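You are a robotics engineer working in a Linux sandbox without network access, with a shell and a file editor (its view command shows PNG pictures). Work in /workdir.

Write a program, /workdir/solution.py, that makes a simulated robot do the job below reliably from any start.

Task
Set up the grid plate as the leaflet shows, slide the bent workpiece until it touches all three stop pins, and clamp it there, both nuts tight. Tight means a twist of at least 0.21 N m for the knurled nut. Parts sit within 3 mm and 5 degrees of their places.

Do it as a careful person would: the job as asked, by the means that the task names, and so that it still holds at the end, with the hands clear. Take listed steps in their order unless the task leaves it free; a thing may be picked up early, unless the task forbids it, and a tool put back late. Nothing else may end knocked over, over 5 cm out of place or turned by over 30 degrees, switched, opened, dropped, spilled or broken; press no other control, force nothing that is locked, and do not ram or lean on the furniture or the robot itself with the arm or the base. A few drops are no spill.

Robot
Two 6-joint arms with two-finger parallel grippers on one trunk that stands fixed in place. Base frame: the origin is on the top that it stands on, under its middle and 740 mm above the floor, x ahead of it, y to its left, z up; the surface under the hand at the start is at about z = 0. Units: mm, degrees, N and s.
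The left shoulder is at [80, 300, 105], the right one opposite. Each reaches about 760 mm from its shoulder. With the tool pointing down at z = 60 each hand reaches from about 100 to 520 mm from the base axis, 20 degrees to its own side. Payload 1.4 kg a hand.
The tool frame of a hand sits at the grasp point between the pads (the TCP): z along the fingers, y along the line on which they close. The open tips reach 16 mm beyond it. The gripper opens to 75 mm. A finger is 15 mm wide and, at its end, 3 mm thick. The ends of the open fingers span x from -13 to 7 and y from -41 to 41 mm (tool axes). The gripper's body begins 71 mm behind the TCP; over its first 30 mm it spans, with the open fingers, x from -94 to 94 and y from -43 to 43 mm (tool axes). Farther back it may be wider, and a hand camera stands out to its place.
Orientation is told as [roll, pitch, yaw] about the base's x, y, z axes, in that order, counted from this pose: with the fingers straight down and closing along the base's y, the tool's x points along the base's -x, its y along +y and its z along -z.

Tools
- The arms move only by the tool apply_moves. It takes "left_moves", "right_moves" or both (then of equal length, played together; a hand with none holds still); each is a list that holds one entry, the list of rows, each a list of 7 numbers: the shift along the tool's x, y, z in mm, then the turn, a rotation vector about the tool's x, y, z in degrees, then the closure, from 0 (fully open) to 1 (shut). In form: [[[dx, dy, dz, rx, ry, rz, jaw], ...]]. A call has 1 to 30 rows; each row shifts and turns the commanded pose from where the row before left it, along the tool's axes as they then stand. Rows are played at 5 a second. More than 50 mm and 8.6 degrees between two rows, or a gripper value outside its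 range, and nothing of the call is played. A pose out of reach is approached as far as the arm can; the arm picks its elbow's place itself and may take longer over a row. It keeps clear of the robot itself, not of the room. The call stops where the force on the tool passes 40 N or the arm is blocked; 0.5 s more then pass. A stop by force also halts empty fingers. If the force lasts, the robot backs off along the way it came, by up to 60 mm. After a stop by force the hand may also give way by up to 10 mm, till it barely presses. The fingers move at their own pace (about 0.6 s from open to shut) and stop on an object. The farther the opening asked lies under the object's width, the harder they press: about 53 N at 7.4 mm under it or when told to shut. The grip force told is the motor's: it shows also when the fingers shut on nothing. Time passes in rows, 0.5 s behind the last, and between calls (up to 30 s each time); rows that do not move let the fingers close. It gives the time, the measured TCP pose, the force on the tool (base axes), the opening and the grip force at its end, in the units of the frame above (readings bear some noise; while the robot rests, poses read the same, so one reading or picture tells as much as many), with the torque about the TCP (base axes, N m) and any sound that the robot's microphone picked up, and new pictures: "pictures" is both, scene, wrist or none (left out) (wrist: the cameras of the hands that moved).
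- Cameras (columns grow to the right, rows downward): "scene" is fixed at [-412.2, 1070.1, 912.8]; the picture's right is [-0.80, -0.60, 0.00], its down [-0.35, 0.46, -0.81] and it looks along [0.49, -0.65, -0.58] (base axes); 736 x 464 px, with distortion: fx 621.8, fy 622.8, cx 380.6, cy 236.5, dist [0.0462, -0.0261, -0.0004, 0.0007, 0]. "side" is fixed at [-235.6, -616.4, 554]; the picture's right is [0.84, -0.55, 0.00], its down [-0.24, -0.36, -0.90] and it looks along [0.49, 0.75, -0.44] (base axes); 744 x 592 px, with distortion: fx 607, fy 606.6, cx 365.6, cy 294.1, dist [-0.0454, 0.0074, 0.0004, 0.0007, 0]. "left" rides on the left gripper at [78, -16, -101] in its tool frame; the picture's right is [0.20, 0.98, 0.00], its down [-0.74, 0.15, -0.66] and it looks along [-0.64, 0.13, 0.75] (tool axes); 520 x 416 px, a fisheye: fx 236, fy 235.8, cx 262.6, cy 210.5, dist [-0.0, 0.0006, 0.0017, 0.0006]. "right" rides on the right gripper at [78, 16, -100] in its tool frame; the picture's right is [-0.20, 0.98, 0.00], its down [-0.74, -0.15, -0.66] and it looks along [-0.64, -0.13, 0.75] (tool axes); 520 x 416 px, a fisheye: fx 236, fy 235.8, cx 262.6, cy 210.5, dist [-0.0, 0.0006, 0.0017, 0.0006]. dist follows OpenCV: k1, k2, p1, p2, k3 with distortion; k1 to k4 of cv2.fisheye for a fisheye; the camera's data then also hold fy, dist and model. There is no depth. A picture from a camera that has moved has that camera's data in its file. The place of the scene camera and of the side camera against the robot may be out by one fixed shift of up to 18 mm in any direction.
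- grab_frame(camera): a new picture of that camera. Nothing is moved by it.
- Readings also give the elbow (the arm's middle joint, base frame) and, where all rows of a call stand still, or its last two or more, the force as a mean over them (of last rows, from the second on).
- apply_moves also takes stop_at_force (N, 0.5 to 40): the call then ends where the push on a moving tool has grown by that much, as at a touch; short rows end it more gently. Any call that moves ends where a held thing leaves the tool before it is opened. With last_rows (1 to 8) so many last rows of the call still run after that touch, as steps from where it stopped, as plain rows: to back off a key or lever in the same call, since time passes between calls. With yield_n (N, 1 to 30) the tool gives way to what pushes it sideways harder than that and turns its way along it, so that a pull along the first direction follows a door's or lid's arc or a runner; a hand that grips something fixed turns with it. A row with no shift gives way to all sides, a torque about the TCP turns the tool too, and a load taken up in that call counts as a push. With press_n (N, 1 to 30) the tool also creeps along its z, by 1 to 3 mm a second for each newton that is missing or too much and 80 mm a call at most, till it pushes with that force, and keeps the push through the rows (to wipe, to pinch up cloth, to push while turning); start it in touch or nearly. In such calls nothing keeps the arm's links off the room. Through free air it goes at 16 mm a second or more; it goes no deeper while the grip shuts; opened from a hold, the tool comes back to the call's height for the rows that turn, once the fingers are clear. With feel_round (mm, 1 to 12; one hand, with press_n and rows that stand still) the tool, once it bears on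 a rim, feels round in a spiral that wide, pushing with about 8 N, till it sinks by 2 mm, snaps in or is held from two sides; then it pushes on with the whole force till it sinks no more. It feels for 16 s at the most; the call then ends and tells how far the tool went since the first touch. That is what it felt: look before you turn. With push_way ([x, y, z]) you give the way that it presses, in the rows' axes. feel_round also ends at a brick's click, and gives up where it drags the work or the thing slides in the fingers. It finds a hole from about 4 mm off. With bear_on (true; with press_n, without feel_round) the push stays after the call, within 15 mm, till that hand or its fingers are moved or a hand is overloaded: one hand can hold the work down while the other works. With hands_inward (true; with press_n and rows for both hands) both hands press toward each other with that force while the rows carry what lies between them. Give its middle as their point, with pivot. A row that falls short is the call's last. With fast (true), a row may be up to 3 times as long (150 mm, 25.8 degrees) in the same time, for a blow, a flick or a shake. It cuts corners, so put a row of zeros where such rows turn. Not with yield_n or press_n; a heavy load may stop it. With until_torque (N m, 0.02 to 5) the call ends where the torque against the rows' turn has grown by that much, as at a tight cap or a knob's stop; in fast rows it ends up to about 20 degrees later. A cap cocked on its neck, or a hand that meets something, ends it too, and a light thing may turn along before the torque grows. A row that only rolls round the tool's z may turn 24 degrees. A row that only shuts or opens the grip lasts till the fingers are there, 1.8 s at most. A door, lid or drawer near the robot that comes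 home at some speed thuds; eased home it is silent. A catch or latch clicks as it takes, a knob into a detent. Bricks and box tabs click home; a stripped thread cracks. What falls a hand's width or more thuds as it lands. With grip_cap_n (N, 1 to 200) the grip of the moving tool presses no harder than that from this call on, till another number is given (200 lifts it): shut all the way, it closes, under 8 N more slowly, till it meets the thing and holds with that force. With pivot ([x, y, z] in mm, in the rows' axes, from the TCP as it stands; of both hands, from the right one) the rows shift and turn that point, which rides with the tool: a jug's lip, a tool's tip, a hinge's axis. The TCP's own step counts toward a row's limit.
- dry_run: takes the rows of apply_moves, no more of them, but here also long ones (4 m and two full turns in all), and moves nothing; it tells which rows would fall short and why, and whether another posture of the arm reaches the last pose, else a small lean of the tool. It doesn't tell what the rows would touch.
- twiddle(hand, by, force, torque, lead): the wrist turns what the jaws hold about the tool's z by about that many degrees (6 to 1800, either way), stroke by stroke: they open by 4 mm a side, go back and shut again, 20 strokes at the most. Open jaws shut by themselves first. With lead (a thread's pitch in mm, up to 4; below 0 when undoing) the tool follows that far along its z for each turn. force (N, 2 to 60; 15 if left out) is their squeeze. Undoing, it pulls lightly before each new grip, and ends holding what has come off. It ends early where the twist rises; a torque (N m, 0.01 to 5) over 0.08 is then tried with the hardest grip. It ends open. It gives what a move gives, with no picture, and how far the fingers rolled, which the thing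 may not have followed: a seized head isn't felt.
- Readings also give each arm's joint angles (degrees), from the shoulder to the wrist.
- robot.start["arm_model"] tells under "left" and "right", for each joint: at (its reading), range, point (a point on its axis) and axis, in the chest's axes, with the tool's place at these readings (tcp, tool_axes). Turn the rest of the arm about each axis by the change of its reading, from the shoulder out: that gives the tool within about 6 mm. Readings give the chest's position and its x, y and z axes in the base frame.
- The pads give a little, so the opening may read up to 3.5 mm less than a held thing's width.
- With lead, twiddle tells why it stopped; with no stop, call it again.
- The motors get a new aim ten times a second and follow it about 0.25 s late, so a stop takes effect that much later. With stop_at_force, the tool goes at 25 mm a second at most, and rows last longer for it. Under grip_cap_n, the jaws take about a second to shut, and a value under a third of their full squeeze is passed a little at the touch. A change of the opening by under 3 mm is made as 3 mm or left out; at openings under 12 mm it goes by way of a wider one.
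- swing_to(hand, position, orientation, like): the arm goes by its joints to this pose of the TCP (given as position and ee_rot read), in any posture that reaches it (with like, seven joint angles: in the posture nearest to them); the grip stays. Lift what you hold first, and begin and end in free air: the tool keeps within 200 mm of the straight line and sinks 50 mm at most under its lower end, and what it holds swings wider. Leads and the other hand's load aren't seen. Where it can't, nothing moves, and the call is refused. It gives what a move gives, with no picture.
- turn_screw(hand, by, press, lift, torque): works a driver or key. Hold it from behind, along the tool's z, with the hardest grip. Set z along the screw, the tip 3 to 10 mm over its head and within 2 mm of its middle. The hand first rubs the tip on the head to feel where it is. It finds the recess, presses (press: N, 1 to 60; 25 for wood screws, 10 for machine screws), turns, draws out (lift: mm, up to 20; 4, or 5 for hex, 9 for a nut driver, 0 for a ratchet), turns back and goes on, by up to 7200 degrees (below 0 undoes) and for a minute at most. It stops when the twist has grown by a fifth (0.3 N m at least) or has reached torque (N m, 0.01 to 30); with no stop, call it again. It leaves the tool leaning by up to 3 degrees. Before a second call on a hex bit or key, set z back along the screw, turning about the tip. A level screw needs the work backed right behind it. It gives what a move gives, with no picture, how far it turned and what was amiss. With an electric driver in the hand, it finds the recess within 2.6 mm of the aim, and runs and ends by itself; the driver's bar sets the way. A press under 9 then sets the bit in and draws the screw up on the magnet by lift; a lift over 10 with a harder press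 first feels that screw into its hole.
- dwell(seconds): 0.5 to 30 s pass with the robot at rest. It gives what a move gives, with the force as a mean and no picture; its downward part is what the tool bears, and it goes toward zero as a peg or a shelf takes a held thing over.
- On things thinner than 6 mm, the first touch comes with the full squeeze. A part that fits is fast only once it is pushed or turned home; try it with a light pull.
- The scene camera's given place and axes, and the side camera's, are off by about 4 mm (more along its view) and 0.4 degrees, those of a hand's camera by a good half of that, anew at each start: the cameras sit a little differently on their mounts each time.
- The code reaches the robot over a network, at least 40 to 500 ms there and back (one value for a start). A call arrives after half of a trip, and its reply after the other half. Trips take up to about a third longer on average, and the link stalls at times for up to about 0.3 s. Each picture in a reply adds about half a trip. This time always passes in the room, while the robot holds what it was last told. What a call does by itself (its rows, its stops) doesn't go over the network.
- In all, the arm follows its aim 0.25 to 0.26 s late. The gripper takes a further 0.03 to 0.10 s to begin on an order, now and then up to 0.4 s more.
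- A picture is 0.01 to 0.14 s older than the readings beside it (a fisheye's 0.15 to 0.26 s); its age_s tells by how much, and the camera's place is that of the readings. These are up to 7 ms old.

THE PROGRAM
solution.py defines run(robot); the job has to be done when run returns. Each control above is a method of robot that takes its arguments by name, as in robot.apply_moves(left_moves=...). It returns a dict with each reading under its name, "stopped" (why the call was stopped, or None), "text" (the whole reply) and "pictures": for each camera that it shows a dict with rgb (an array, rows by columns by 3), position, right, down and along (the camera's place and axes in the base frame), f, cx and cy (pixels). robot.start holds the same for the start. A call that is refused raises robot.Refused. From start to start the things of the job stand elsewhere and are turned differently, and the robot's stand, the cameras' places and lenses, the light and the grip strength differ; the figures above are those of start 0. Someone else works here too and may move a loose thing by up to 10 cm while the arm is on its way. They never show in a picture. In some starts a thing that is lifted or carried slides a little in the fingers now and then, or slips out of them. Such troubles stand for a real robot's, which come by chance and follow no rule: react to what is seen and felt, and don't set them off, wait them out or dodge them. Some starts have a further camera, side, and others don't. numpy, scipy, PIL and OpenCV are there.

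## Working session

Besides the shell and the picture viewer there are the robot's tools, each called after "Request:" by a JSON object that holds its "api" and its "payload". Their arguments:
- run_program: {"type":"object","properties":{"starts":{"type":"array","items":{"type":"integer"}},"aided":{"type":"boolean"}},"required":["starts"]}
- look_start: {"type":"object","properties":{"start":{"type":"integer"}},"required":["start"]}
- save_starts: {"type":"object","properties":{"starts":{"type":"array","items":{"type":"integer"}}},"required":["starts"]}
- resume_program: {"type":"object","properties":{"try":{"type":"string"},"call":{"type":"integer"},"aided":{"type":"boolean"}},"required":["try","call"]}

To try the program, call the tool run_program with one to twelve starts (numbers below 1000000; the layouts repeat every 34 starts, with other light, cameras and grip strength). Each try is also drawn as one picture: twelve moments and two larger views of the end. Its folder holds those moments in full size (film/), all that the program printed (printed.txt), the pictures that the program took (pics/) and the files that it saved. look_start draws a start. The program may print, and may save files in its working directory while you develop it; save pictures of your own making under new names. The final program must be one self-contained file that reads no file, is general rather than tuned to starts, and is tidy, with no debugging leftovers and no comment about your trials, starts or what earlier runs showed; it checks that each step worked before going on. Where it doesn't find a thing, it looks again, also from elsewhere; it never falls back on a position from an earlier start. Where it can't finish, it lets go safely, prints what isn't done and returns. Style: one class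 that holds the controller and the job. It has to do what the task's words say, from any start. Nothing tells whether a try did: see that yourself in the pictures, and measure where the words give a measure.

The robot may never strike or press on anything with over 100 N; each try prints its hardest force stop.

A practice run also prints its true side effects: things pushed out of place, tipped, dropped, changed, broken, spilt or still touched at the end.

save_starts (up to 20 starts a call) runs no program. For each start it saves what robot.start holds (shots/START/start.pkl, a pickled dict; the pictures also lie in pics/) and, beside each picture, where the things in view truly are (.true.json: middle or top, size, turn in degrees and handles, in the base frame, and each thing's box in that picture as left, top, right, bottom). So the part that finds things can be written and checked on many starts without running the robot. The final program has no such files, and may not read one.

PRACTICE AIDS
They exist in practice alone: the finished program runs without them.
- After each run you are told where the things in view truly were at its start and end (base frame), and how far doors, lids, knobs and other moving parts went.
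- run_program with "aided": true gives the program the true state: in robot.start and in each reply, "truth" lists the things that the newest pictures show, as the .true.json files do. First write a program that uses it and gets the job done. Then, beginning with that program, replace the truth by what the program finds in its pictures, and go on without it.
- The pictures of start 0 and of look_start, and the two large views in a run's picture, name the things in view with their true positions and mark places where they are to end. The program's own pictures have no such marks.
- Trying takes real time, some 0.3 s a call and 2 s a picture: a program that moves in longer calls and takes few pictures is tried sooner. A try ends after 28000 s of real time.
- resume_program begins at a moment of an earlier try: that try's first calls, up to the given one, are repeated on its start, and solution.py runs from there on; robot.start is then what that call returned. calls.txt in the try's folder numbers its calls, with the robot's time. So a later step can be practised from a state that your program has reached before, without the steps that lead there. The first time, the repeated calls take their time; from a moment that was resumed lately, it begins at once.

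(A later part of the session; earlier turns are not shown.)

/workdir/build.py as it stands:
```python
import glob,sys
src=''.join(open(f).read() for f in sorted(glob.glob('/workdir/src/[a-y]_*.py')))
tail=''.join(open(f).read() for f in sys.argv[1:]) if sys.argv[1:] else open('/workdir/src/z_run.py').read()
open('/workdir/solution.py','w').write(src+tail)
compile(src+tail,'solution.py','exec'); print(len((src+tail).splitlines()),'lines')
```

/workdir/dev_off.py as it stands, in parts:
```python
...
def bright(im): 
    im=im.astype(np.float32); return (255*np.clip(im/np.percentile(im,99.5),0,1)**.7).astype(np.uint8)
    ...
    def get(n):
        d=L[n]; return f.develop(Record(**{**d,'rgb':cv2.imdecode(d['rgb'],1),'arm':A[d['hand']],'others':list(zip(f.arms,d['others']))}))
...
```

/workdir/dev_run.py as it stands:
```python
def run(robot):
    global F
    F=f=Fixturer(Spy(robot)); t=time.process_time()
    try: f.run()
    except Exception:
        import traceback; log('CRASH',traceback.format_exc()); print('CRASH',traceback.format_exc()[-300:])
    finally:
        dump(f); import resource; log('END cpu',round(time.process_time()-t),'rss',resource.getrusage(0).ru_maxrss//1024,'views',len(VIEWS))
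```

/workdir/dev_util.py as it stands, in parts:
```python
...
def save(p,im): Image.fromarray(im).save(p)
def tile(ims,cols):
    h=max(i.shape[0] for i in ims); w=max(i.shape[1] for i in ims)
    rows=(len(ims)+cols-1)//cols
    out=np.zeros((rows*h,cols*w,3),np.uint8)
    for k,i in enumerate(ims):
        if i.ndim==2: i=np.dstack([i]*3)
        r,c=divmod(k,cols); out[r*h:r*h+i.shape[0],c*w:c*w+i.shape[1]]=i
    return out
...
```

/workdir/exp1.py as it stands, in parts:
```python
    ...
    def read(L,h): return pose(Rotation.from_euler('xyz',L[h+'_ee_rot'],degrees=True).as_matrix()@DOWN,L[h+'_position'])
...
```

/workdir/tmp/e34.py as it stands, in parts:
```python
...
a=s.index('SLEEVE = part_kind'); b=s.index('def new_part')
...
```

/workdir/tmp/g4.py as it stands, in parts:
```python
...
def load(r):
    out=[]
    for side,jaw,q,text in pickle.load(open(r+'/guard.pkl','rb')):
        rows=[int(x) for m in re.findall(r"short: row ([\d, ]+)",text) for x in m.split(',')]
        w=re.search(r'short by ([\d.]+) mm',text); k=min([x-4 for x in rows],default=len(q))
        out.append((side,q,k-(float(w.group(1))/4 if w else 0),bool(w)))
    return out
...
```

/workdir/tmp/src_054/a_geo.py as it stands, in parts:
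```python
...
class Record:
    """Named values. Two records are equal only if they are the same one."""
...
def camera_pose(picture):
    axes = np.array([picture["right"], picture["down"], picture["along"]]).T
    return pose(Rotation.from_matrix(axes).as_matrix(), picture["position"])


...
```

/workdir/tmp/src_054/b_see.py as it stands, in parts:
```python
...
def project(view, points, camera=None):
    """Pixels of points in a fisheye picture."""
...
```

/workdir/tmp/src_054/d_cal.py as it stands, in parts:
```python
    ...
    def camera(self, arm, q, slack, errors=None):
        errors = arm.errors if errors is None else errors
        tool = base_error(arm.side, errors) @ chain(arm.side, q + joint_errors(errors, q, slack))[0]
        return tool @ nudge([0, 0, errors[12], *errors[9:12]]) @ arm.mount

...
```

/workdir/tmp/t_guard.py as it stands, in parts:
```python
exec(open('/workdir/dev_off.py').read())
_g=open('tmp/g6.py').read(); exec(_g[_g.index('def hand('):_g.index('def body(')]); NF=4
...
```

View /workdir/tmp/a.png

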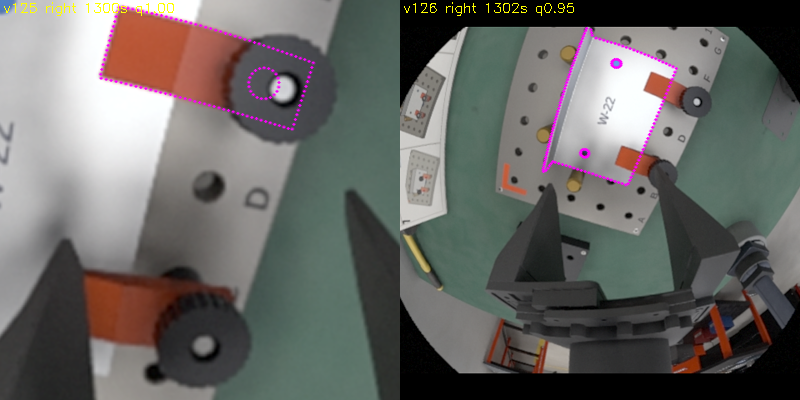

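Request:
{"api": "run_program", "payload": {"starts": [7000,7001,7002,7003,7004,7005]}}

```text
start 7000: the program ran to its end; ended at 1325 s after 660 calls; force stops 0; side effects: none; picture: runs/055_start7000/film.png
truly, at the start (base frame, mm): rest pad middle [453.0, 470.0, 15.0], turned 179.0 degrees; rest pad middle [94.0, 424.0, 15.0], turned 107.0 degrees; rest pad middle [157.0, 293.0, 15.0], turned -114.0 degrees; stop pin middle [128.0, 530.0, 28.0], turned -47.0 degrees; stop pin middle [206.0, 474.0, 28.0], turned 147.0 degrees; stop pin middle [481.0, 221.0, 28.0], turned -151.0 degrees; bent steel workpiece middle [385.0, 29.0, 17.0], turned 154.0 degrees; spacer sleeve middle [118.0, 42.0, 9.0], turned -178.0 degrees; clamp strap middle [141.0, 182.0, 5.0], turned 173.0 degrees; spacer sleeve middle [387.0, -115.0, 9.0], turned -57.0 degrees; clamp strap middle [434.0, -220.0, 5.0], turned 105.0 degrees; knurled nut middle [243.0, -63.0, 9.0], turned -8.0 degrees; knurled nut middle [174.0, 18.0, 9.0], turned 172.0 degrees; leaflet middle [611.0, 310.0, 133.0], turned -90.0 degrees; parts bin middle [640.0, -220.0, 63.0], turned -87.0 degrees
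truly, at the end (base frame, mm): rest pad middle [310.0, 240.0, 23.0], turned 133.0 degrees; rest pad middle [270.0, 280.0, 23.0], turned 63.0 degrees; rest pad middle [310.0, 320.0, 23.0], turned -68.0 degrees; stop pin middle [351.0, 240.0, 36.0], turned -139.0 degrees; stop pin middle [310.0, 361.0, 36.0], turned 168.0 degrees; stop pin middle [351.0, 320.0, 36.0], turned -137.0 degrees; bent steel workpiece middle [298.0, 283.0, 54.0], turned -90.0 degrees; spacer sleeve middle [229.0, 320.0, 31.0], turned -103.0 degrees; clamp strap middle [247.0, 320.0, 44.0], turned -90.0 degrees; spacer sleeve middle [230.0, 241.0, 31.0], turned 109.0 degrees; clamp strap middle [247.0, 240.0, 44.0], turned -91.0 degrees; knurled nut middle [230.0, 320.0, 58.0], turned 20.0 degrees; knurled nut middle [230.0, 240.0, 58.0], turned -138.0 degrees
The workpiece is clamped against its three pins and both nuts are tight.

start 7001: the program ran to its end; ended at 1268 s after 551 calls; force stops 0; side effects: none; picture: runs/055_start7001/film.png
truly, at the start (base frame, mm): rest pad middle [143.0, 235.0, 15.0], turned 92.0 degrees; rest pad middle [428.0, 476.0, 15.0], turned -6.0 degrees; rest pad middle [468.0, 363.0, 15.0], turned 45.0 degrees; stop pin middle [472.0, 189.0, 28.0], turned -132.0 degrees; stop pin middle [481.0, 411.0, 28.0], turned -129.0 degrees; stop pin middle [147.0, 349.0, 28.0], turned -173.0 degrees; bent steel workpiece middle [485.0, -134.0, 17.0], turned 7.0 degrees; spacer sleeve middle [154.0, -109.0, 9.0], turned -6.0 degrees; clamp strap middle [239.0, -34.0, 5.0], turned -152.0 degrees; spacer sleeve middle [173.0, -11.0, 9.0], turned -99.0 degrees; clamp strap middle [305.0, -136.0, 5.0], turned -103.0 degrees; knurled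 nut middle [105.0, 180.0, 9.0], turned 90.0 degrees; knurled nut middle [334.0, -212.0, 9.0], turned 66.0 degrees; leaflet middle [620.0, 191.0, 133.0], turned -91.0 degrees; parts bin middle [640.0, -320.0, 63.0], turned -87.0 degrees; rubber mallet middle [680.0, 620.0, 29.0], turned -82.0 degrees
truly, at the end (base frame, mm): rest pad middle [270.0, 180.0, 23.0], turned 34.0 degrees; rest pad middle [310.0, 140.0, 23.0], turned -66.0 degrees; rest pad middle [310.0, 220.0, 23.0], turned 120.0 degrees; stop pin middle [310.0, 261.0, 36.0], turned -172.0 degrees; stop pin middle [351.0, 220.0, 36.0], turned -159.0 degrees; stop pin middle [351.0, 140.0, 36.0], turned -56.0 degrees; bent steel workpiece middle [298.0, 183.0, 54.0], turned -90.0 degrees; spacer sleeve middle [230.0, 141.0, 31.0], turned 44.0 degrees; clamp strap middle [247.0, 220.0, 44.0], turned -92.0 degrees; spacer sleeve middle [229.0, 220.0, 31.0], turned -25.0 degrees; clamp strap middle [247.0, 140.0, 44.0], turned -92.0 degrees; knurled nut middle [230.0, 220.0, 58.0], turned 89.0 degrees; knurled nut middle [230.0, 140.0, 58.0], turned 142.0 degrees
The workpiece is clamped against its three pins and both nuts are tight.

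start 7002: the program ran to its end; ended at 1185 s after 602 calls; force stops 0; side effects: none; picture: runs/055_start7002/film.png
truly, at the start (base frame, mm): rest pad middle [382.0, 713.0, 15.0], turned -146.0 degrees; rest pad middle [194.0, 631.0, 15.0], turned 177.0 degrees; rest pad middle [234.0, 525.0, 15.0], turned 68.0 degrees; stop pin middle [476.0, 490.0, 28.0], turned -124.0 degrees; stop pin middle [123.0, 463.0, 28.0], turned 4.0 degrees; stop pin middle [125.0, 368.0, 28.0], turned -31.0 degrees; bent steel workpiece middle [404.0, -96.0, 17.0], turned 94.0 degrees; spacer sleeve middle [271.0, -161.0, 9.0], turned -60.0 degrees; clamp strap middle [226.0, -6.0, 5.0], turned 26.0 degrees; spacer sleeve middle [83.0, 33.0, 9.0], turned 142.0 degrees; clamp strap middle [100.0, 143.0, 5.0], turned 74.0 degrees; knurled nut middle [165.0, 264.0, 9.0], turned -151.0 degrees; knurled nut middle [103.0, -132.0, 9.0], turned -79.0 degrees; leaflet middle [619.0, 272.0, 133.0], turned -85.0 degrees; parts bin middle [640.0, -220.0, 63.0], turned -87.0 degrees
truly, at the end (base frame, mm): rest pad middle [270.0, 280.0, 23.0], turned 124.0 degrees; rest pad middle [310.0, 240.0, 23.0], turned 88.0 degrees; rest pad middle [310.0, 320.0, 23.0], turned 68.0 degrees; stop pin middle [310.0, 361.0, 36.0], turned -79.0 degrees; stop pin middle [351.0, 240.0, 36.0], turned -56.0 degrees; stop pin middle [351.0, 320.0, 36.0], turned 167.0 degrees; bent steel workpiece middle [298.0, 283.0, 54.0], turned -90.0 degrees; spacer sleeve middle [230.0, 241.0, 31.0], turned -106.0 degrees; clamp strap middle [247.0, 239.0, 44.0], turned -92.0 degrees; spacer sleeve middle [230.0, 321.0, 31.0], turned 176.0 degrees; clamp strap middle [247.0, 320.0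, 44.0], turned -89.0 degrees; knurled nut middle [230.0, 320.0, 58.0], turned 150.0 degrees; knurled nut middle [230.0, 240.0, 58.0], turned -123.0 degrees
The workpiece is clamped against its three pins and both nuts are tight.

start 7003: the program ran to its end; ended at 1206 s after 586 calls; force stops 0; side effects: none; picture: runs/055_start7003/film.png
truly, at the start (base frame, mm): rest pad middle [395.0, 534.0, 15.0], turned 170.0 degrees; rest pad middle [399.0, 745.0, 15.0], turned -53.0 degrees; rest pad middle [445.0, 476.0, 15.0], turned -22.0 degrees; stop pin middle [155.0, 429.0, 28.0], turned -153.0 degrees; stop pin middle [427.0, 270.0, 28.0], turned 103.0 degrees; stop pin middle [120.0, 479.0, 28.0], turned -120.0 degrees; bent steel workpiece middle [411.0, -2.0, 17.0], turned -102.0 degrees; spacer sleeve middle [76.0, 149.0, 9.0], turned 6.0 degrees; clamp strap middle [268.0, -72.0, 5.0], turned 180.0 degrees; spacer sleeve middle [533.0, -25.0, 9.0], turned -54.0 degrees; clamp strap middle [192.0, -191.0, 5.0], turned -30.0 degrees; knurled nut middle [351.0, -183.0, 9.0], turned 115.0 degrees; knurled nut middle [168.0, 7.0, 9.0], turned 36.0 degrees; leaflet middle [618.0, 257.0, 133.0], turned -84.0 degrees; parts bin middle [640.0, -220.0, 63.0], turned -87.0 degrees
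truly, at the end (base frame, mm): rest pad middle [310.0, 240.0, 23.0], turned 154.0 degrees; rest pad middle [270.0, 280.0, 23.0], turned -99.0 degrees; rest pad middle [310.0, 320.0, 23.0], turned -37.0 degrees; stop pin middle [310.0, 361.0, 36.0], turned -94.0 degrees; stop pin middle [351.0, 240.0, 36.0], turned 85.0 degrees; stop pin middle [351.0, 320.0, 36.0], turned 166.0 degrees; bent steel workpiece middle [298.0, 283.0, 54.0], turned -90.0 degrees; spacer sleeve middle [230.0, 241.0, 31.0], turned 81.0 degrees; clamp strap middle [247.0, 319.0, 44.0], turned -91.0 degrees; spacer sleeve middle [230.0, 321.0, 31.0], turned -69.0 degrees; clamp strap middle [247.0, 239.0, 44.0], turned -91.0 degrees; knurled nut middle [230.0, 240.0, 58.0], turned -168.0 degrees; knurled nut middle [230.0, 320.0, 58.0], turned 80.0 degrees
The workpiece is clamped against its three pins and both nuts are tight.

start 7004: the program ran to its end; ended at 1112 s after 514 calls; force stops 0; side effects: none; picture: runs/055_start7004/film.png
truly, at the start (base frame, mm): rest pad middle [460.0, 477.0, 15.0], turned -156.0 degrees; rest pad middle [392.0, 191.0, 15.0], turned 142.0 degrees; rest pad middle [393.0, 279.0, 15.0], turned 138.0 degrees; stop pin middle [277.0, 598.0, 28.0], turned -51.0 degrees; stop pin middle [181.0, 339.0, 28.0], turned 46.0 degrees; stop pin middle [431.0, 413.0, 28.0], turned 0.0 degrees; bent steel workpiece middle [395.0, -64.0, 17.0], turned -92.0 degrees; spacer sleeve middle [84.0, 55.0, 9.0], turned -154.0 degrees; clamp strap middle [328.0, -189.0, 5.0], turned 97.0 degrees; spacer sleeve middle [101.0, 182.0, 9.0], turned 32.0 degrees; clamp strap middle [177.0, -117.0, 5.0], turned 48.0 degrees; knurled nut middle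 [303.0, -60.0, 9.0], turned 98.0 degrees; knurled nut middle [56.0, 130.0, 9.0], turned 21.0 degrees; leaflet middle [571.0, 192.0, 133.0], turned -94.0 degrees; parts bin middle [590.0, -320.0, 63.0], turned -87.0 degrees; rubber mallet middle [630.0, 620.0, 29.0], turned -82.0 degrees
truly, at the end (base frame, mm): rest pad middle [220.0, 180.0, 23.0], turned 159.0 degrees; rest pad middle [260.0, 140.0, 23.0], turned 127.0 degrees; rest pad middle [260.0, 220.0, 23.0], turned 122.0 degrees; stop pin middle [260.0, 261.0, 36.0], turned -156.0 degrees; stop pin middle [301.0, 140.0, 36.0], turned -78.0 degrees; stop pin middle [301.0, 220.0, 36.0], turned -33.0 degrees; bent steel workpiece middle [248.0, 183.0, 54.0], turned -90.0 degrees; spacer sleeve middle [181.0, 220.0, 31.0], turned 86.0 degrees; clamp strap middle [196.0, 140.0, 44.0], turned -90.0 degrees; spacer sleeve middle [181.0, 140.0, 31.0], turned -41.0 degrees; clamp strap middle [196.0, 221.0, 44.0], turned -90.0 degrees; knurled nut middle [180.0, 220.0, 65.0], turned 83.0 degrees; knurled nut middle [37.0, 222.0, 9.0], turned 14.0 degrees
Not done: no loose nut was found. Not in place: nut at E1. The workpiece is not clamped.

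start 7005: the program ran to its end; ended at 1424 s after 675 calls; force stops 0; side effects: none; picture: runs/055_start7005/film.png
truly, at the start (base frame, mm): rest pad middle [343.0, 701.0, 15.0], turned -95.0 degrees; rest pad middle [333.0, 452.0, 15.0], turned -34.0 degrees; rest pad middle [123.0, 479.0, 15.0], turned 110.0 degrees; stop pin middle [183.0, 704.0, 28.0], turned -130.0 degrees; stop pin middle [438.0, 615.0, 28.0], turned -137.0 degrees; stop pin middle [152.0, 315.0, 28.0], turned -48.0 degrees; bent steel workpiece middle [487.0, 9.0, 17.0], turned 8.0 degrees; spacer sleeve middle [462.0, 317.0, 9.0], turned -136.0 degrees; clamp strap middle [284.0, -36.0, 5.0], turned -7.0 degrees; spacer sleeve middle [63.0, -78.0, 9.0], turned -88.0 degrees; clamp strap middle [320.0, -200.0, 5.0], turned -161.0 degrees; knurled nut middle [36.0, 102.0, 9.0], turned -74.0 degrees; knurled nut middle [141.0, 236.0, 9.0], turned 104.0 degrees; leaflet middle [605.0, 321.0, 133.0], turned -93.0 degrees; parts bin middle [640.0, -220.0, 63.0], turned -87.0 degrees
truly, at the end (base frame, mm): rest pad middle [310.0, 240.0, 23.0], turned -170.0 degrees; rest pad middle [270.0, 280.0, 23.0], turned 93.0 degrees; rest pad middle [310.0, 320.0, 23.0], turned 36.0 degrees; stop pin middle [351.0, 240.0, 36.0], turned 141.0 degrees; stop pin middle [351.0, 320.0, 36.0], turned 178.0 degrees; stop pin middle [310.0, 361.0, 36.0], turned 11.0 degrees; bent steel workpiece middle [298.0, 283.0, 54.0], turned -90.0 degrees; spacer sleeve middle [230.0, 321.0, 31.0], turned 119.0 degrees; clamp strap middle [246.0, 240.0, 44.0], turned -91.0 degrees; spacer sleeve middle [230.0, 240.0, 31.0], turned 16.0 degrees; clamp strap middle [246.0, 320.0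, 44.0], turned -90.0 degrees; knurled nut middle [230.0, 240.0, 58.0], turned -116.0 degrees; knurled nut middle [230.0, 320.0, 58.0], turned 78.0 degrees
The workpiece is clamped against its three pins and both nuts are tight.
```

View /workdir/runs/055_start7004/film.png

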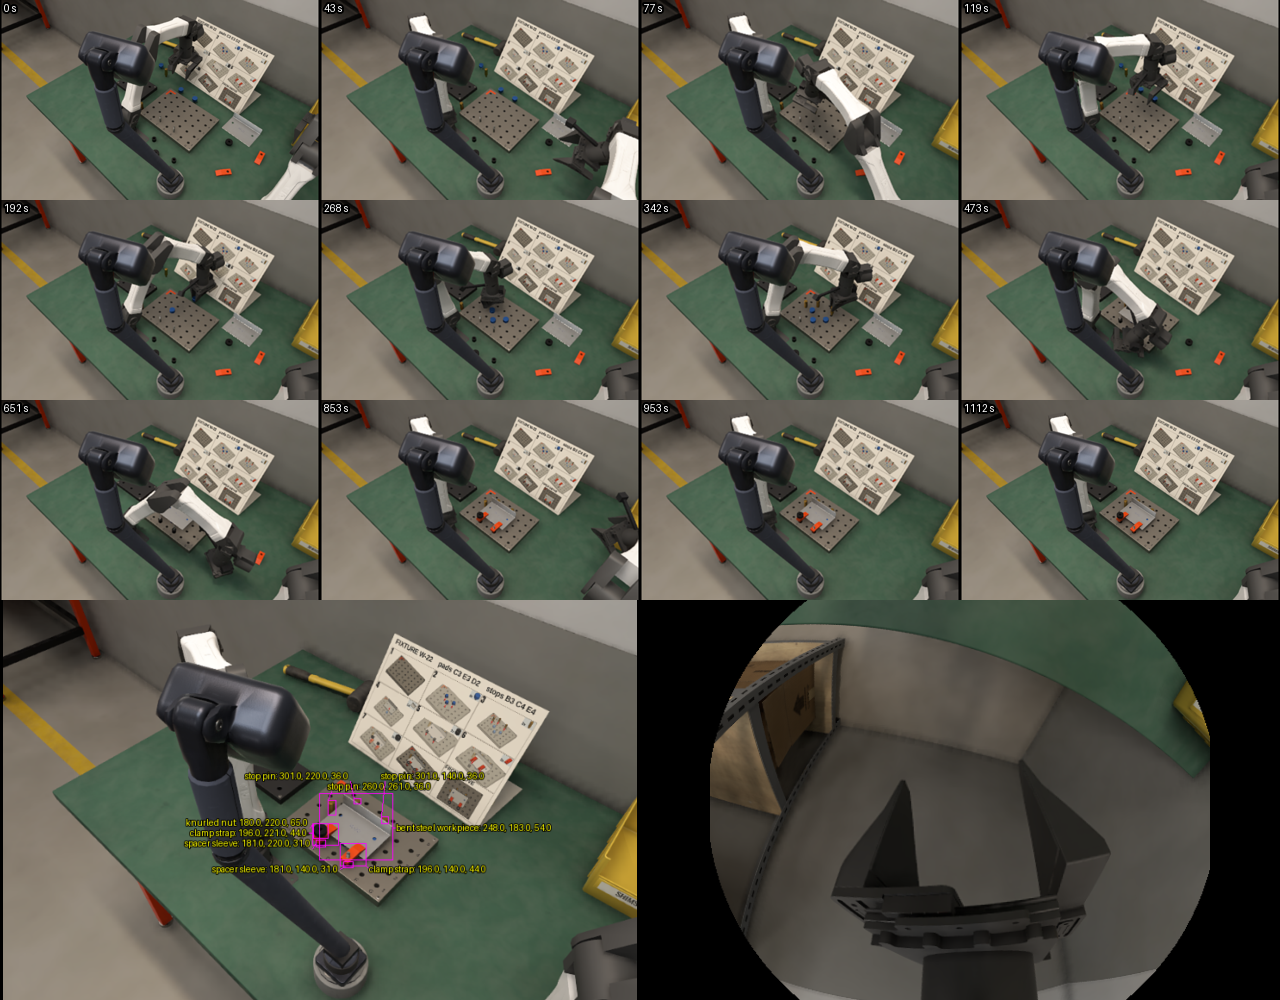

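```bash
cd /workdir; ls runs/055_start7004 runs/055_start7004/pics | head -20; ls runs/055_start7004/pics/*.png | wc -l; grep grab runs/055_start7004/calls.txt | tail -62 | awk '{printf "%s:%s ",$1,$2}'; echo; cat runs/055_start7004/pics/$(ls runs/055_start7004/pics | grep json | tail -1) | head -c 700; cat dev_off.py
```

```text
runs/055_start7004:
calls.txt
film
film.png
pics
printed.txt
solution.py

runs/055_start7004/pics:
000_left.json
000_left.png
000_right.json
000_right.png
000_scene.json
000_scene.png
000_side.json
000_side.png
005_left.json
005_left.png
007_left.json
132
301:591.2 306:603.2 313:615.8 321:625.0 323:629.7 328:646.1 336:659.1 345:669.1 348:677.2 350:682.8 354:689.6 360:700.6 368:709.4 370:713.9 374:729.9 380:741.3 387:749.7 389:753.0 392:765.0 397:779.3 404:789.3 411:798.2 413:802.5 415:808.1 417:814.2 419:821.3 421:823.6 423:827.2 425:829.8 428:838.9 430:842.4 433:852.9 435:855.3 437:858.6 439:861.2 442:870.4 444:874.0 448:904.2 450:907.8 453:920.2 455:926.6 458:938.4 460:944.5 465:961.5 470:983.5 473:996.4 477:1009.5 480:1019.6 482:1026.8 484:1030.4 486:1036.8 488:1043.0 490:1047.2 493:1056.1 495:1063.0 497:1065.4 499:1068.5 501:1071.5 503:1074.5 505:1077.6 508:1087.7 512:1102.3 
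{"position": [587.1, -276.7, 204.4], "right": [-0.7075, -0.2632, -0.6559], "down": [-0.7044, 0.1868, 0.6848], "along": [-0.0577, 0.9465, -0.3176], "f": 236.0, "cx": 262.6, "cy": 210.5, "fy": 235.8, "dist": [-0.0, 0.0006, 0.0017, 0.0006], "model": "fisheye", "age_s": 0.21}import pickle,glob,time,sys,json
from dev_util import save,tile,truth
def source(): return ''.join(open(f).read() for f in sorted(glob.glob('/workdir/src/[a-y]_*.py')))
exec(source())
np.set_printoptions(suppress=True,linewidth=180,precision=2)
def offline(run,name='survey.pkl'):
    f=Fixturer(Record(start=pickle.load(open(f'runs/{run}/start.pkl','rb')))); return f,views_of(f,run,name)
def views_of(f,run,name):
    A={a.name:a for a in f.arms}
    return [Record(**{**d,'arm':A[d['hand']],'others':list(zip(f.arms,d['others']))}) for d in pickle.load(open(f'runs/{run}/{name}','rb'))]
def bright(im): 
    im=im.astype(np.float32); return (255*np.clip(im/np.percentile(im,99.5),0,1)**.7).astype(np.uint8)
def loaded(run,name='views.pkl'):
    f,V=offline(run,name); c=pickle.load(open(f'runs/{run}/cal.pkl','rb')); f.plate=c['plate']
    for a,(e,m,g) in zip(f.arms,c['arms']): a.errors,a.mount,a.gains=e,m,g; a.base=base_error(a.side,e)
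    return f,V
def billboard(v,c,size,px=300):
    """picture rectified on the plane through c facing the camera, z up"""
    d=unit(c-v.camera[:3,3]); r=unit(np.cross(d,Z)) if abs(d[2])<.97 else unit(np.cross(d,X)); u=np.cross(r,d); a=np.linspace(-.5,.5,px)*size
    uv=project(v,c+a[None,:,None]*r-a[:,None,None]*u).astype(np.float32)
    im=cv2.remap((v.rgb*v.arm.gains).astype(np.float32),uv,None,cv2.INTER_CUBIC)
    def to(P):
        w=P-v.camera[:3,3]; w=v.camera[:3,3]+w*(((c-v.camera[:3,3])@d)/(w@d))[...,None]-c
        return np.stack([(w@r/size+.5)*(px-1),(.5-w@u/size)*(px-1)],-1)
    return (255*np.clip(im/max(60,np.percentile(im,99.5)),0,1)**.65).astype(np.uint8),to,np.degrees(np.arccos(-d[2]))

def calibrated(run,name='survey.pkl'):
    f,V=offline(run,name)
    for a in f.arms: f.learn_camera(a,[v for v in V if v.arm is a][:6])
    left=[f.develop(v) for v in V]
    for _ in range(2): left=[v for v in left if not f.sight_plate(v)]
    for v in V: v.camera=f.camera(v.arm,v.q,v.slack)
    return f,V
def overlay(v,kind,at,size=None,px=300,text=''):
    P=np.vstack([c for _,c in kind.pieces]); c=place(at,(P.min(0)+P.max(0))/2); size=size or np.linalg.norm(np.ptp(P,axis=0))*1.05+6
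    im,to,off=billboard(v,c,size,px); im=im.copy()
    for col,pts,pix,n in outline(v,kind,at):
        for p in to(pts): cv2.circle(im,(int(p[0]*8),int(p[1]*8)),7,(255,0,255),-1,cv2.LINE_AA,3)
    cv2.putText(im,f'{off:.0f}deg '+text,(3,12),0,.4,(255,255,0)); return im
SHORT={'rest pad':'pad','stop pin':'pin','spacer sleeve':'sleeve','knurled nut':'nut','clamp strap':'strap','bent steel workpiece':'workpiece'}
KIND={k.name:k for k in (PAD,PIN,SLEEVE,NUT,STRAP,WORKPIECE)}
def logged(run):
    run=sorted(glob.glob(f'/workdir/runs/{run}*'))[0]
    f=Fixturer(Record(start=pickle.load(open(run+'/start.pkl','rb')))); c=pickle.load(open(run+'/cal.pkl','rb')); f.plate=c['plate']
    for a,(e,m,g) in zip(f.arms,c['arms']): a.errors,a.mount,a.gains=e,m,g; a.base=base_error(a.side,e)
    A={a.name:a for a in f.arms}; L=pickle.load(open(run+'/views.pkl','rb'))
    def get(n):
        d=L[n]; return f.develop(Record(**{**d,'rgb':cv2.imdecode(d['rgb'],1),'arm':A[d['hand']],'others':list(zip(f.arms,d['others']))}))
    return f,L,get
def cached(run):
    import os
    p=f'/workdir/runs/{run}/cal.pkl'
    if not os.path.exists(p):
        f,V=calibrated(run); pickle.dump(dict(plate=f.plate,arms=[(a.errors,a.mount,a.gains) for a in f.arms]),open(p,'wb'))
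    f,V=loaded(run,'survey.pkl'); return f,[f.develop(v) for v in V]
def all_truth(s):
    T={}
    for c in ('scene','left','right','side'):
        try:
            for t in json.load(open(f'/workdir/shots/{s%34}/pics/000_{c}.true.json'))['things']: T[t['name'],tuple(t['centre'])]=t
        except FileNotFoundError: pass
    return list(T.values())
def draw_map(f):
    im=np.zeros((*f.clear.shape,3),np.uint8); im[f.clear]=(0,60,0); im[~f.clear]=(70,70,70)
    for s,c in zip(f.furniture[::-1],[(255,255,0),(200,80,80),(80,80,255),(255,255,255)]): im[gap(s,CELLS+12*Z)<0]=c
    for p in f.parts:
        for s in part_solids(p): im[np.min([gap(s,CELLS+z*Z) for z in range(1,60,6)],0)<1]=(255,0,255)
    return im.transpose(1,0,2)[::-1,::-1]
def judge(found,s):
    out=[]; T=[t for t in all_truth(s) if t['name'] in SHORT]; used=set()
    for t in T:
        c=[(np.linalg.norm(place(g.at,(g.kind.corners.min(0)+g.kind.corners.max(0))/2)-t['centre']),k) for k,g in enumerate(found) if g.kind.name==SHORT[t['name']]]
        d,k=min(c,default=(999,0))
        if d>22: out.append(f"MISS:{SHORT[t['name']]}{t['centre']}"); continue
        g=found[k]; used.add(k); tilt=np.degrees(np.arccos(np.clip(g.at[2,2],-1,1))); dy=(heading(g.at[:3,0])-t['yaw']+180)%360-180
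        out.append(f"{g.kind.name[:3]} {g.score:.2f}/{d:.0f}"+(f" TILT{tilt:.0f}vs{t['tilt']}" if abs(tilt-t['tilt'])>15 else '')+(f' YAW{dy:.0f}' if g.kind.closing is not None and abs(dy)>15 else ''))
    return ' '.join(out)+' || '+' '.join(f"{g.kind.name[:3]} {g.score:.2f}@{middle(g)[0]:.0f},{middle(g)[1]:.0f}" for k,g in enumerate(found) if k not in used)
def stocked(run,n=None):
    f,L,get=logged(run); t0=[k for k,d in enumerate(L) if d['fits']][0]
    f.take_stock([get(k) for k in range(n or t0)]); return f,L,get
```

```bash
cd /workdir && cat > tmp/t_7004.py <<'EOF'
exec(open('/workdir/dev_off.py').read())
run='runs/055_start7004'; T={int(l.split()[0]):float(l.split()[1]) for l in open(run+'/calls.txt') if l[0].isdigit()}
ims=[]
for j in sorted(glob.glob(run+'/pics/*.json')):
    d=json.load(open(j))
    if d.get('model')!='fisheye': continue
    v=Record(camera=camera_pose(d),lens=(d['f'],d['fy'],d['cx'],d['cy'],*d['dist']))
    P=np.array([[37,222,9.],[56,130,9]]); px=project(v,P); dist=np.linalg.norm(P[0]-v.camera[:3,3])
    if dist<480 and np.hypot(*(px[0]-[262,210]))<235 and 10<px[0,1]<330:
        rgb=bright(cv2.imread(j[:-4]+'png')[...,::-1]); c=px.mean(0); h=max(50,np.abs(px[0]-px[1]).max()*.5+35); S=230; k=S/2/h
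        im=cv2.warpAffine(rgb,np.array([[k,0,S/2-k*c[0]],[0,k,S/2-k*c[1]]]),(S,S),flags=cv2.INTER_CUBIC)
        for p,col in zip((px-c)*k+S/2,((255,0,255),(255,255,0))): cv2.circle(im,(int(p[0]),int(p[1])),3,col,1)
        n=j.split('/')[-1][:-5]; cv2.putText(im,f"{n} d{dist:.0f}",(3,12),0,.45,(255,255,0)); ims.append(im)
print(len(ims)); save('/workdir/tmp/a.png',tile(ims[-32:],8))
EOF
PYTHONPATH=.:$PYTHONPATH python tmp/t_7004.py; ls runs/055_start7004/pics/*.png | tail -3
```

```text
42
runs/055_start7004/pics/558_right.png
runs/055_start7004/pics/561_left.png
runs/055_start7004/pics/565_right.png
```

View /workdir/tmp/a.png

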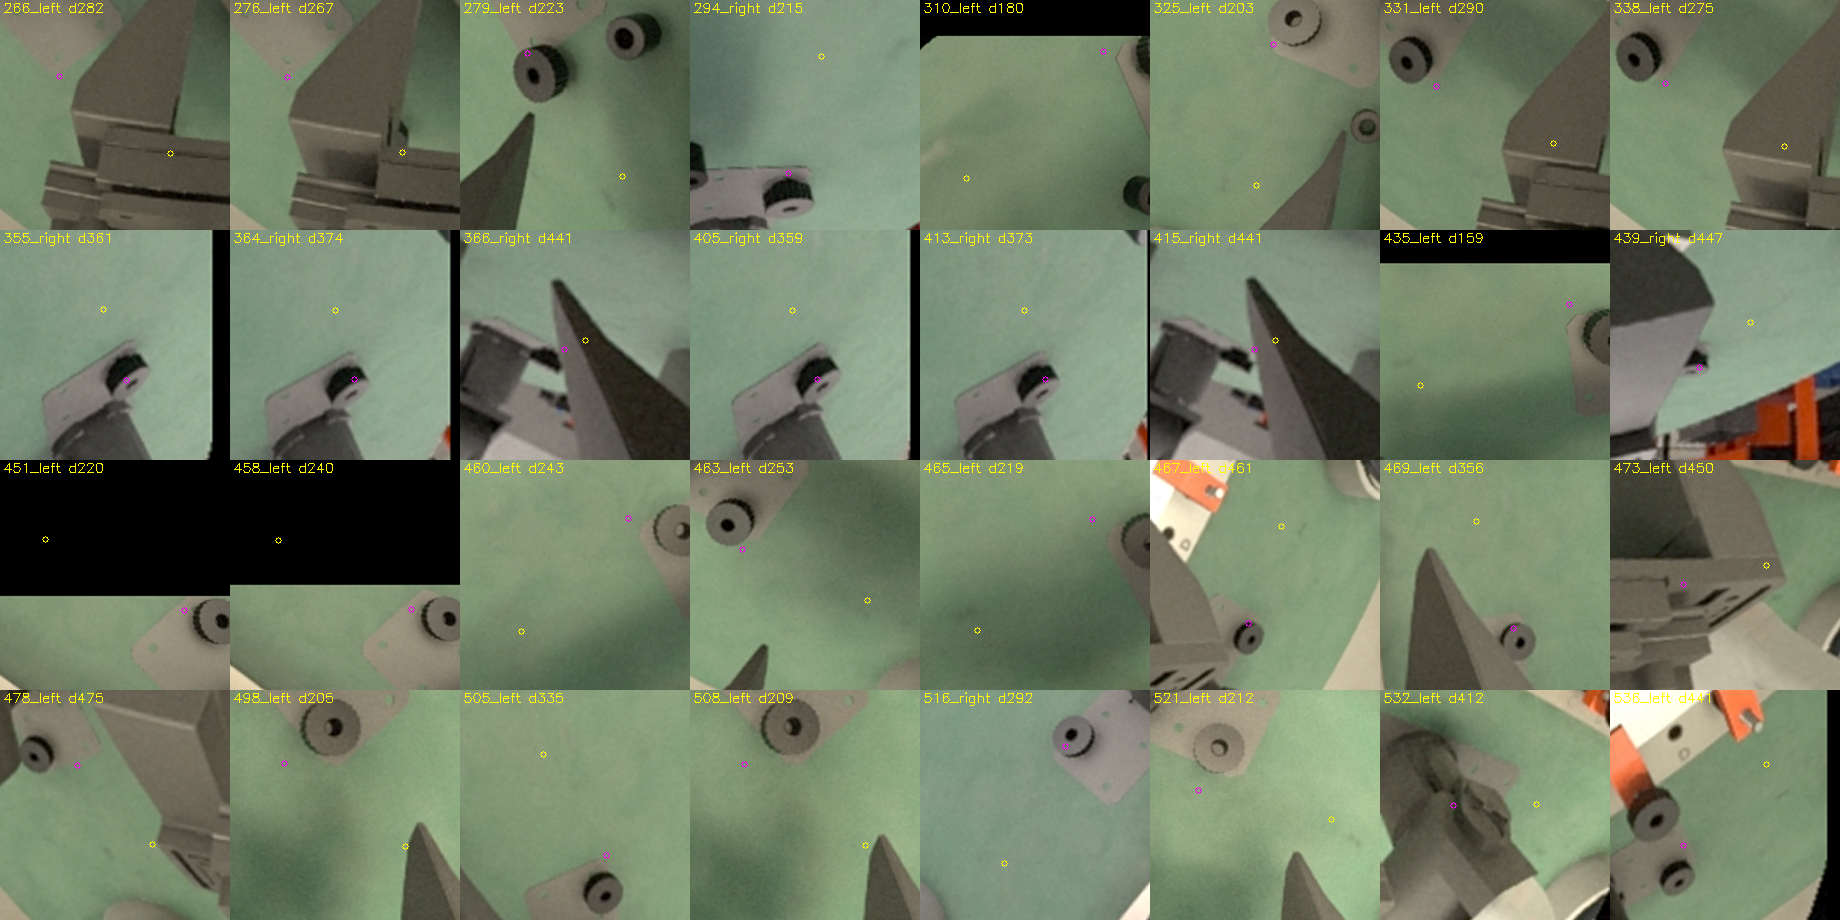

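```bash
cd /workdir && python build.py dev_log.py dev_run.py && python - <<'EOF'
exec(open('/workdir/dev_off.py').read())
fs=[f for f in sorted(glob.glob('runs/055_start7004/pics/*.png')) if 255<int(f.split('/')[-1][:3])<330]
ims=[]
for f in fs:
    im=cv2.resize(bright(cv2.imread(f)[...,::-1]),(390,312)); cv2.putText(im,f.split('/')[-1],(3,12),0,.45,(255,255,0)); ims.append(im)
save('/workdir/tmp/a.png',tile(ims,5))
EOF
```

```text
2357 lines
```

Request:
{"api": "run_program", "payload": {"starts": [7004]}}

```text
start 7004: the program ran to its end; ended at 1445 s after 708 calls; force stops 0; side effects: none; picture: runs/056_start7004/film.png
truly, at the start (base frame, mm): rest pad middle [460.0, 477.0, 15.0], turned -156.0 degrees; rest pad middle [392.0, 191.0, 15.0], turned 142.0 degrees; rest pad middle [393.0, 279.0, 15.0], turned 138.0 degrees; stop pin middle [277.0, 598.0, 28.0], turned -51.0 degrees; stop pin middle [181.0, 339.0, 28.0], turned 46.0 degrees; stop pin middle [431.0, 413.0, 28.0], turned 0.0 degrees; bent steel workpiece middle [395.0, -64.0, 17.0], turned -92.0 degrees; spacer sleeve middle [84.0, 55.0, 9.0], turned -154.0 degrees; clamp strap middle [328.0, -189.0, 5.0], turned 97.0 degrees; spacer sleeve middle [101.0, 182.0, 9.0], turned 32.0 degrees; clamp strap middle [177.0, -117.0, 5.0], turned 48.0 degrees; knurled nut middle [303.0, -60.0, 9.0], turned 98.0 degrees; knurled nut middle [56.0, 130.0, 9.0], turned 21.0 degrees; leaflet middle [571.0, 192.0, 133.0], turned -94.0 degrees; parts bin middle [590.0, -320.0, 63.0], turned -87.0 degrees; rubber mallet middle [630.0, 620.0, 29.0], turned -82.0 degrees
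truly, at the end (base frame, mm): rest pad middle [220.0, 180.0, 23.0], turned 109.0 degrees; rest pad middle [260.0, 140.0, 23.0], turned 127.0 degrees; rest pad middle [260.0, 220.0, 23.0], turned 123.0 degrees; stop pin middle [301.0, 220.0, 36.0], turned -111.0 degrees; stop pin middle [301.0, 140.0, 36.0], turned -79.0 degrees; stop pin middle [260.0, 261.0, 36.0], turned -79.0 degrees; bent steel workpiece middle [248.0, 183.0, 54.0], turned -90.0 degrees; spacer sleeve middle [180.0, 221.0, 31.0], turned 85.0 degrees; clamp strap middle [197.0, 140.0, 44.0], turned -89.0 degrees; spacer sleeve middle [180.0, 140.0, 31.0], turned -27.0 degrees; clamp strap middle [197.0, 220.0, 44.0], turned -90.0 degrees; knurled nut middle [180.0, 140.0, 58.0], turned 29.0 degrees; knurled nut middle [180.0, 220.0, 58.0], turned 66.0 degrees
The workpiece is clamped against its three pins and both nuts are tight.
```

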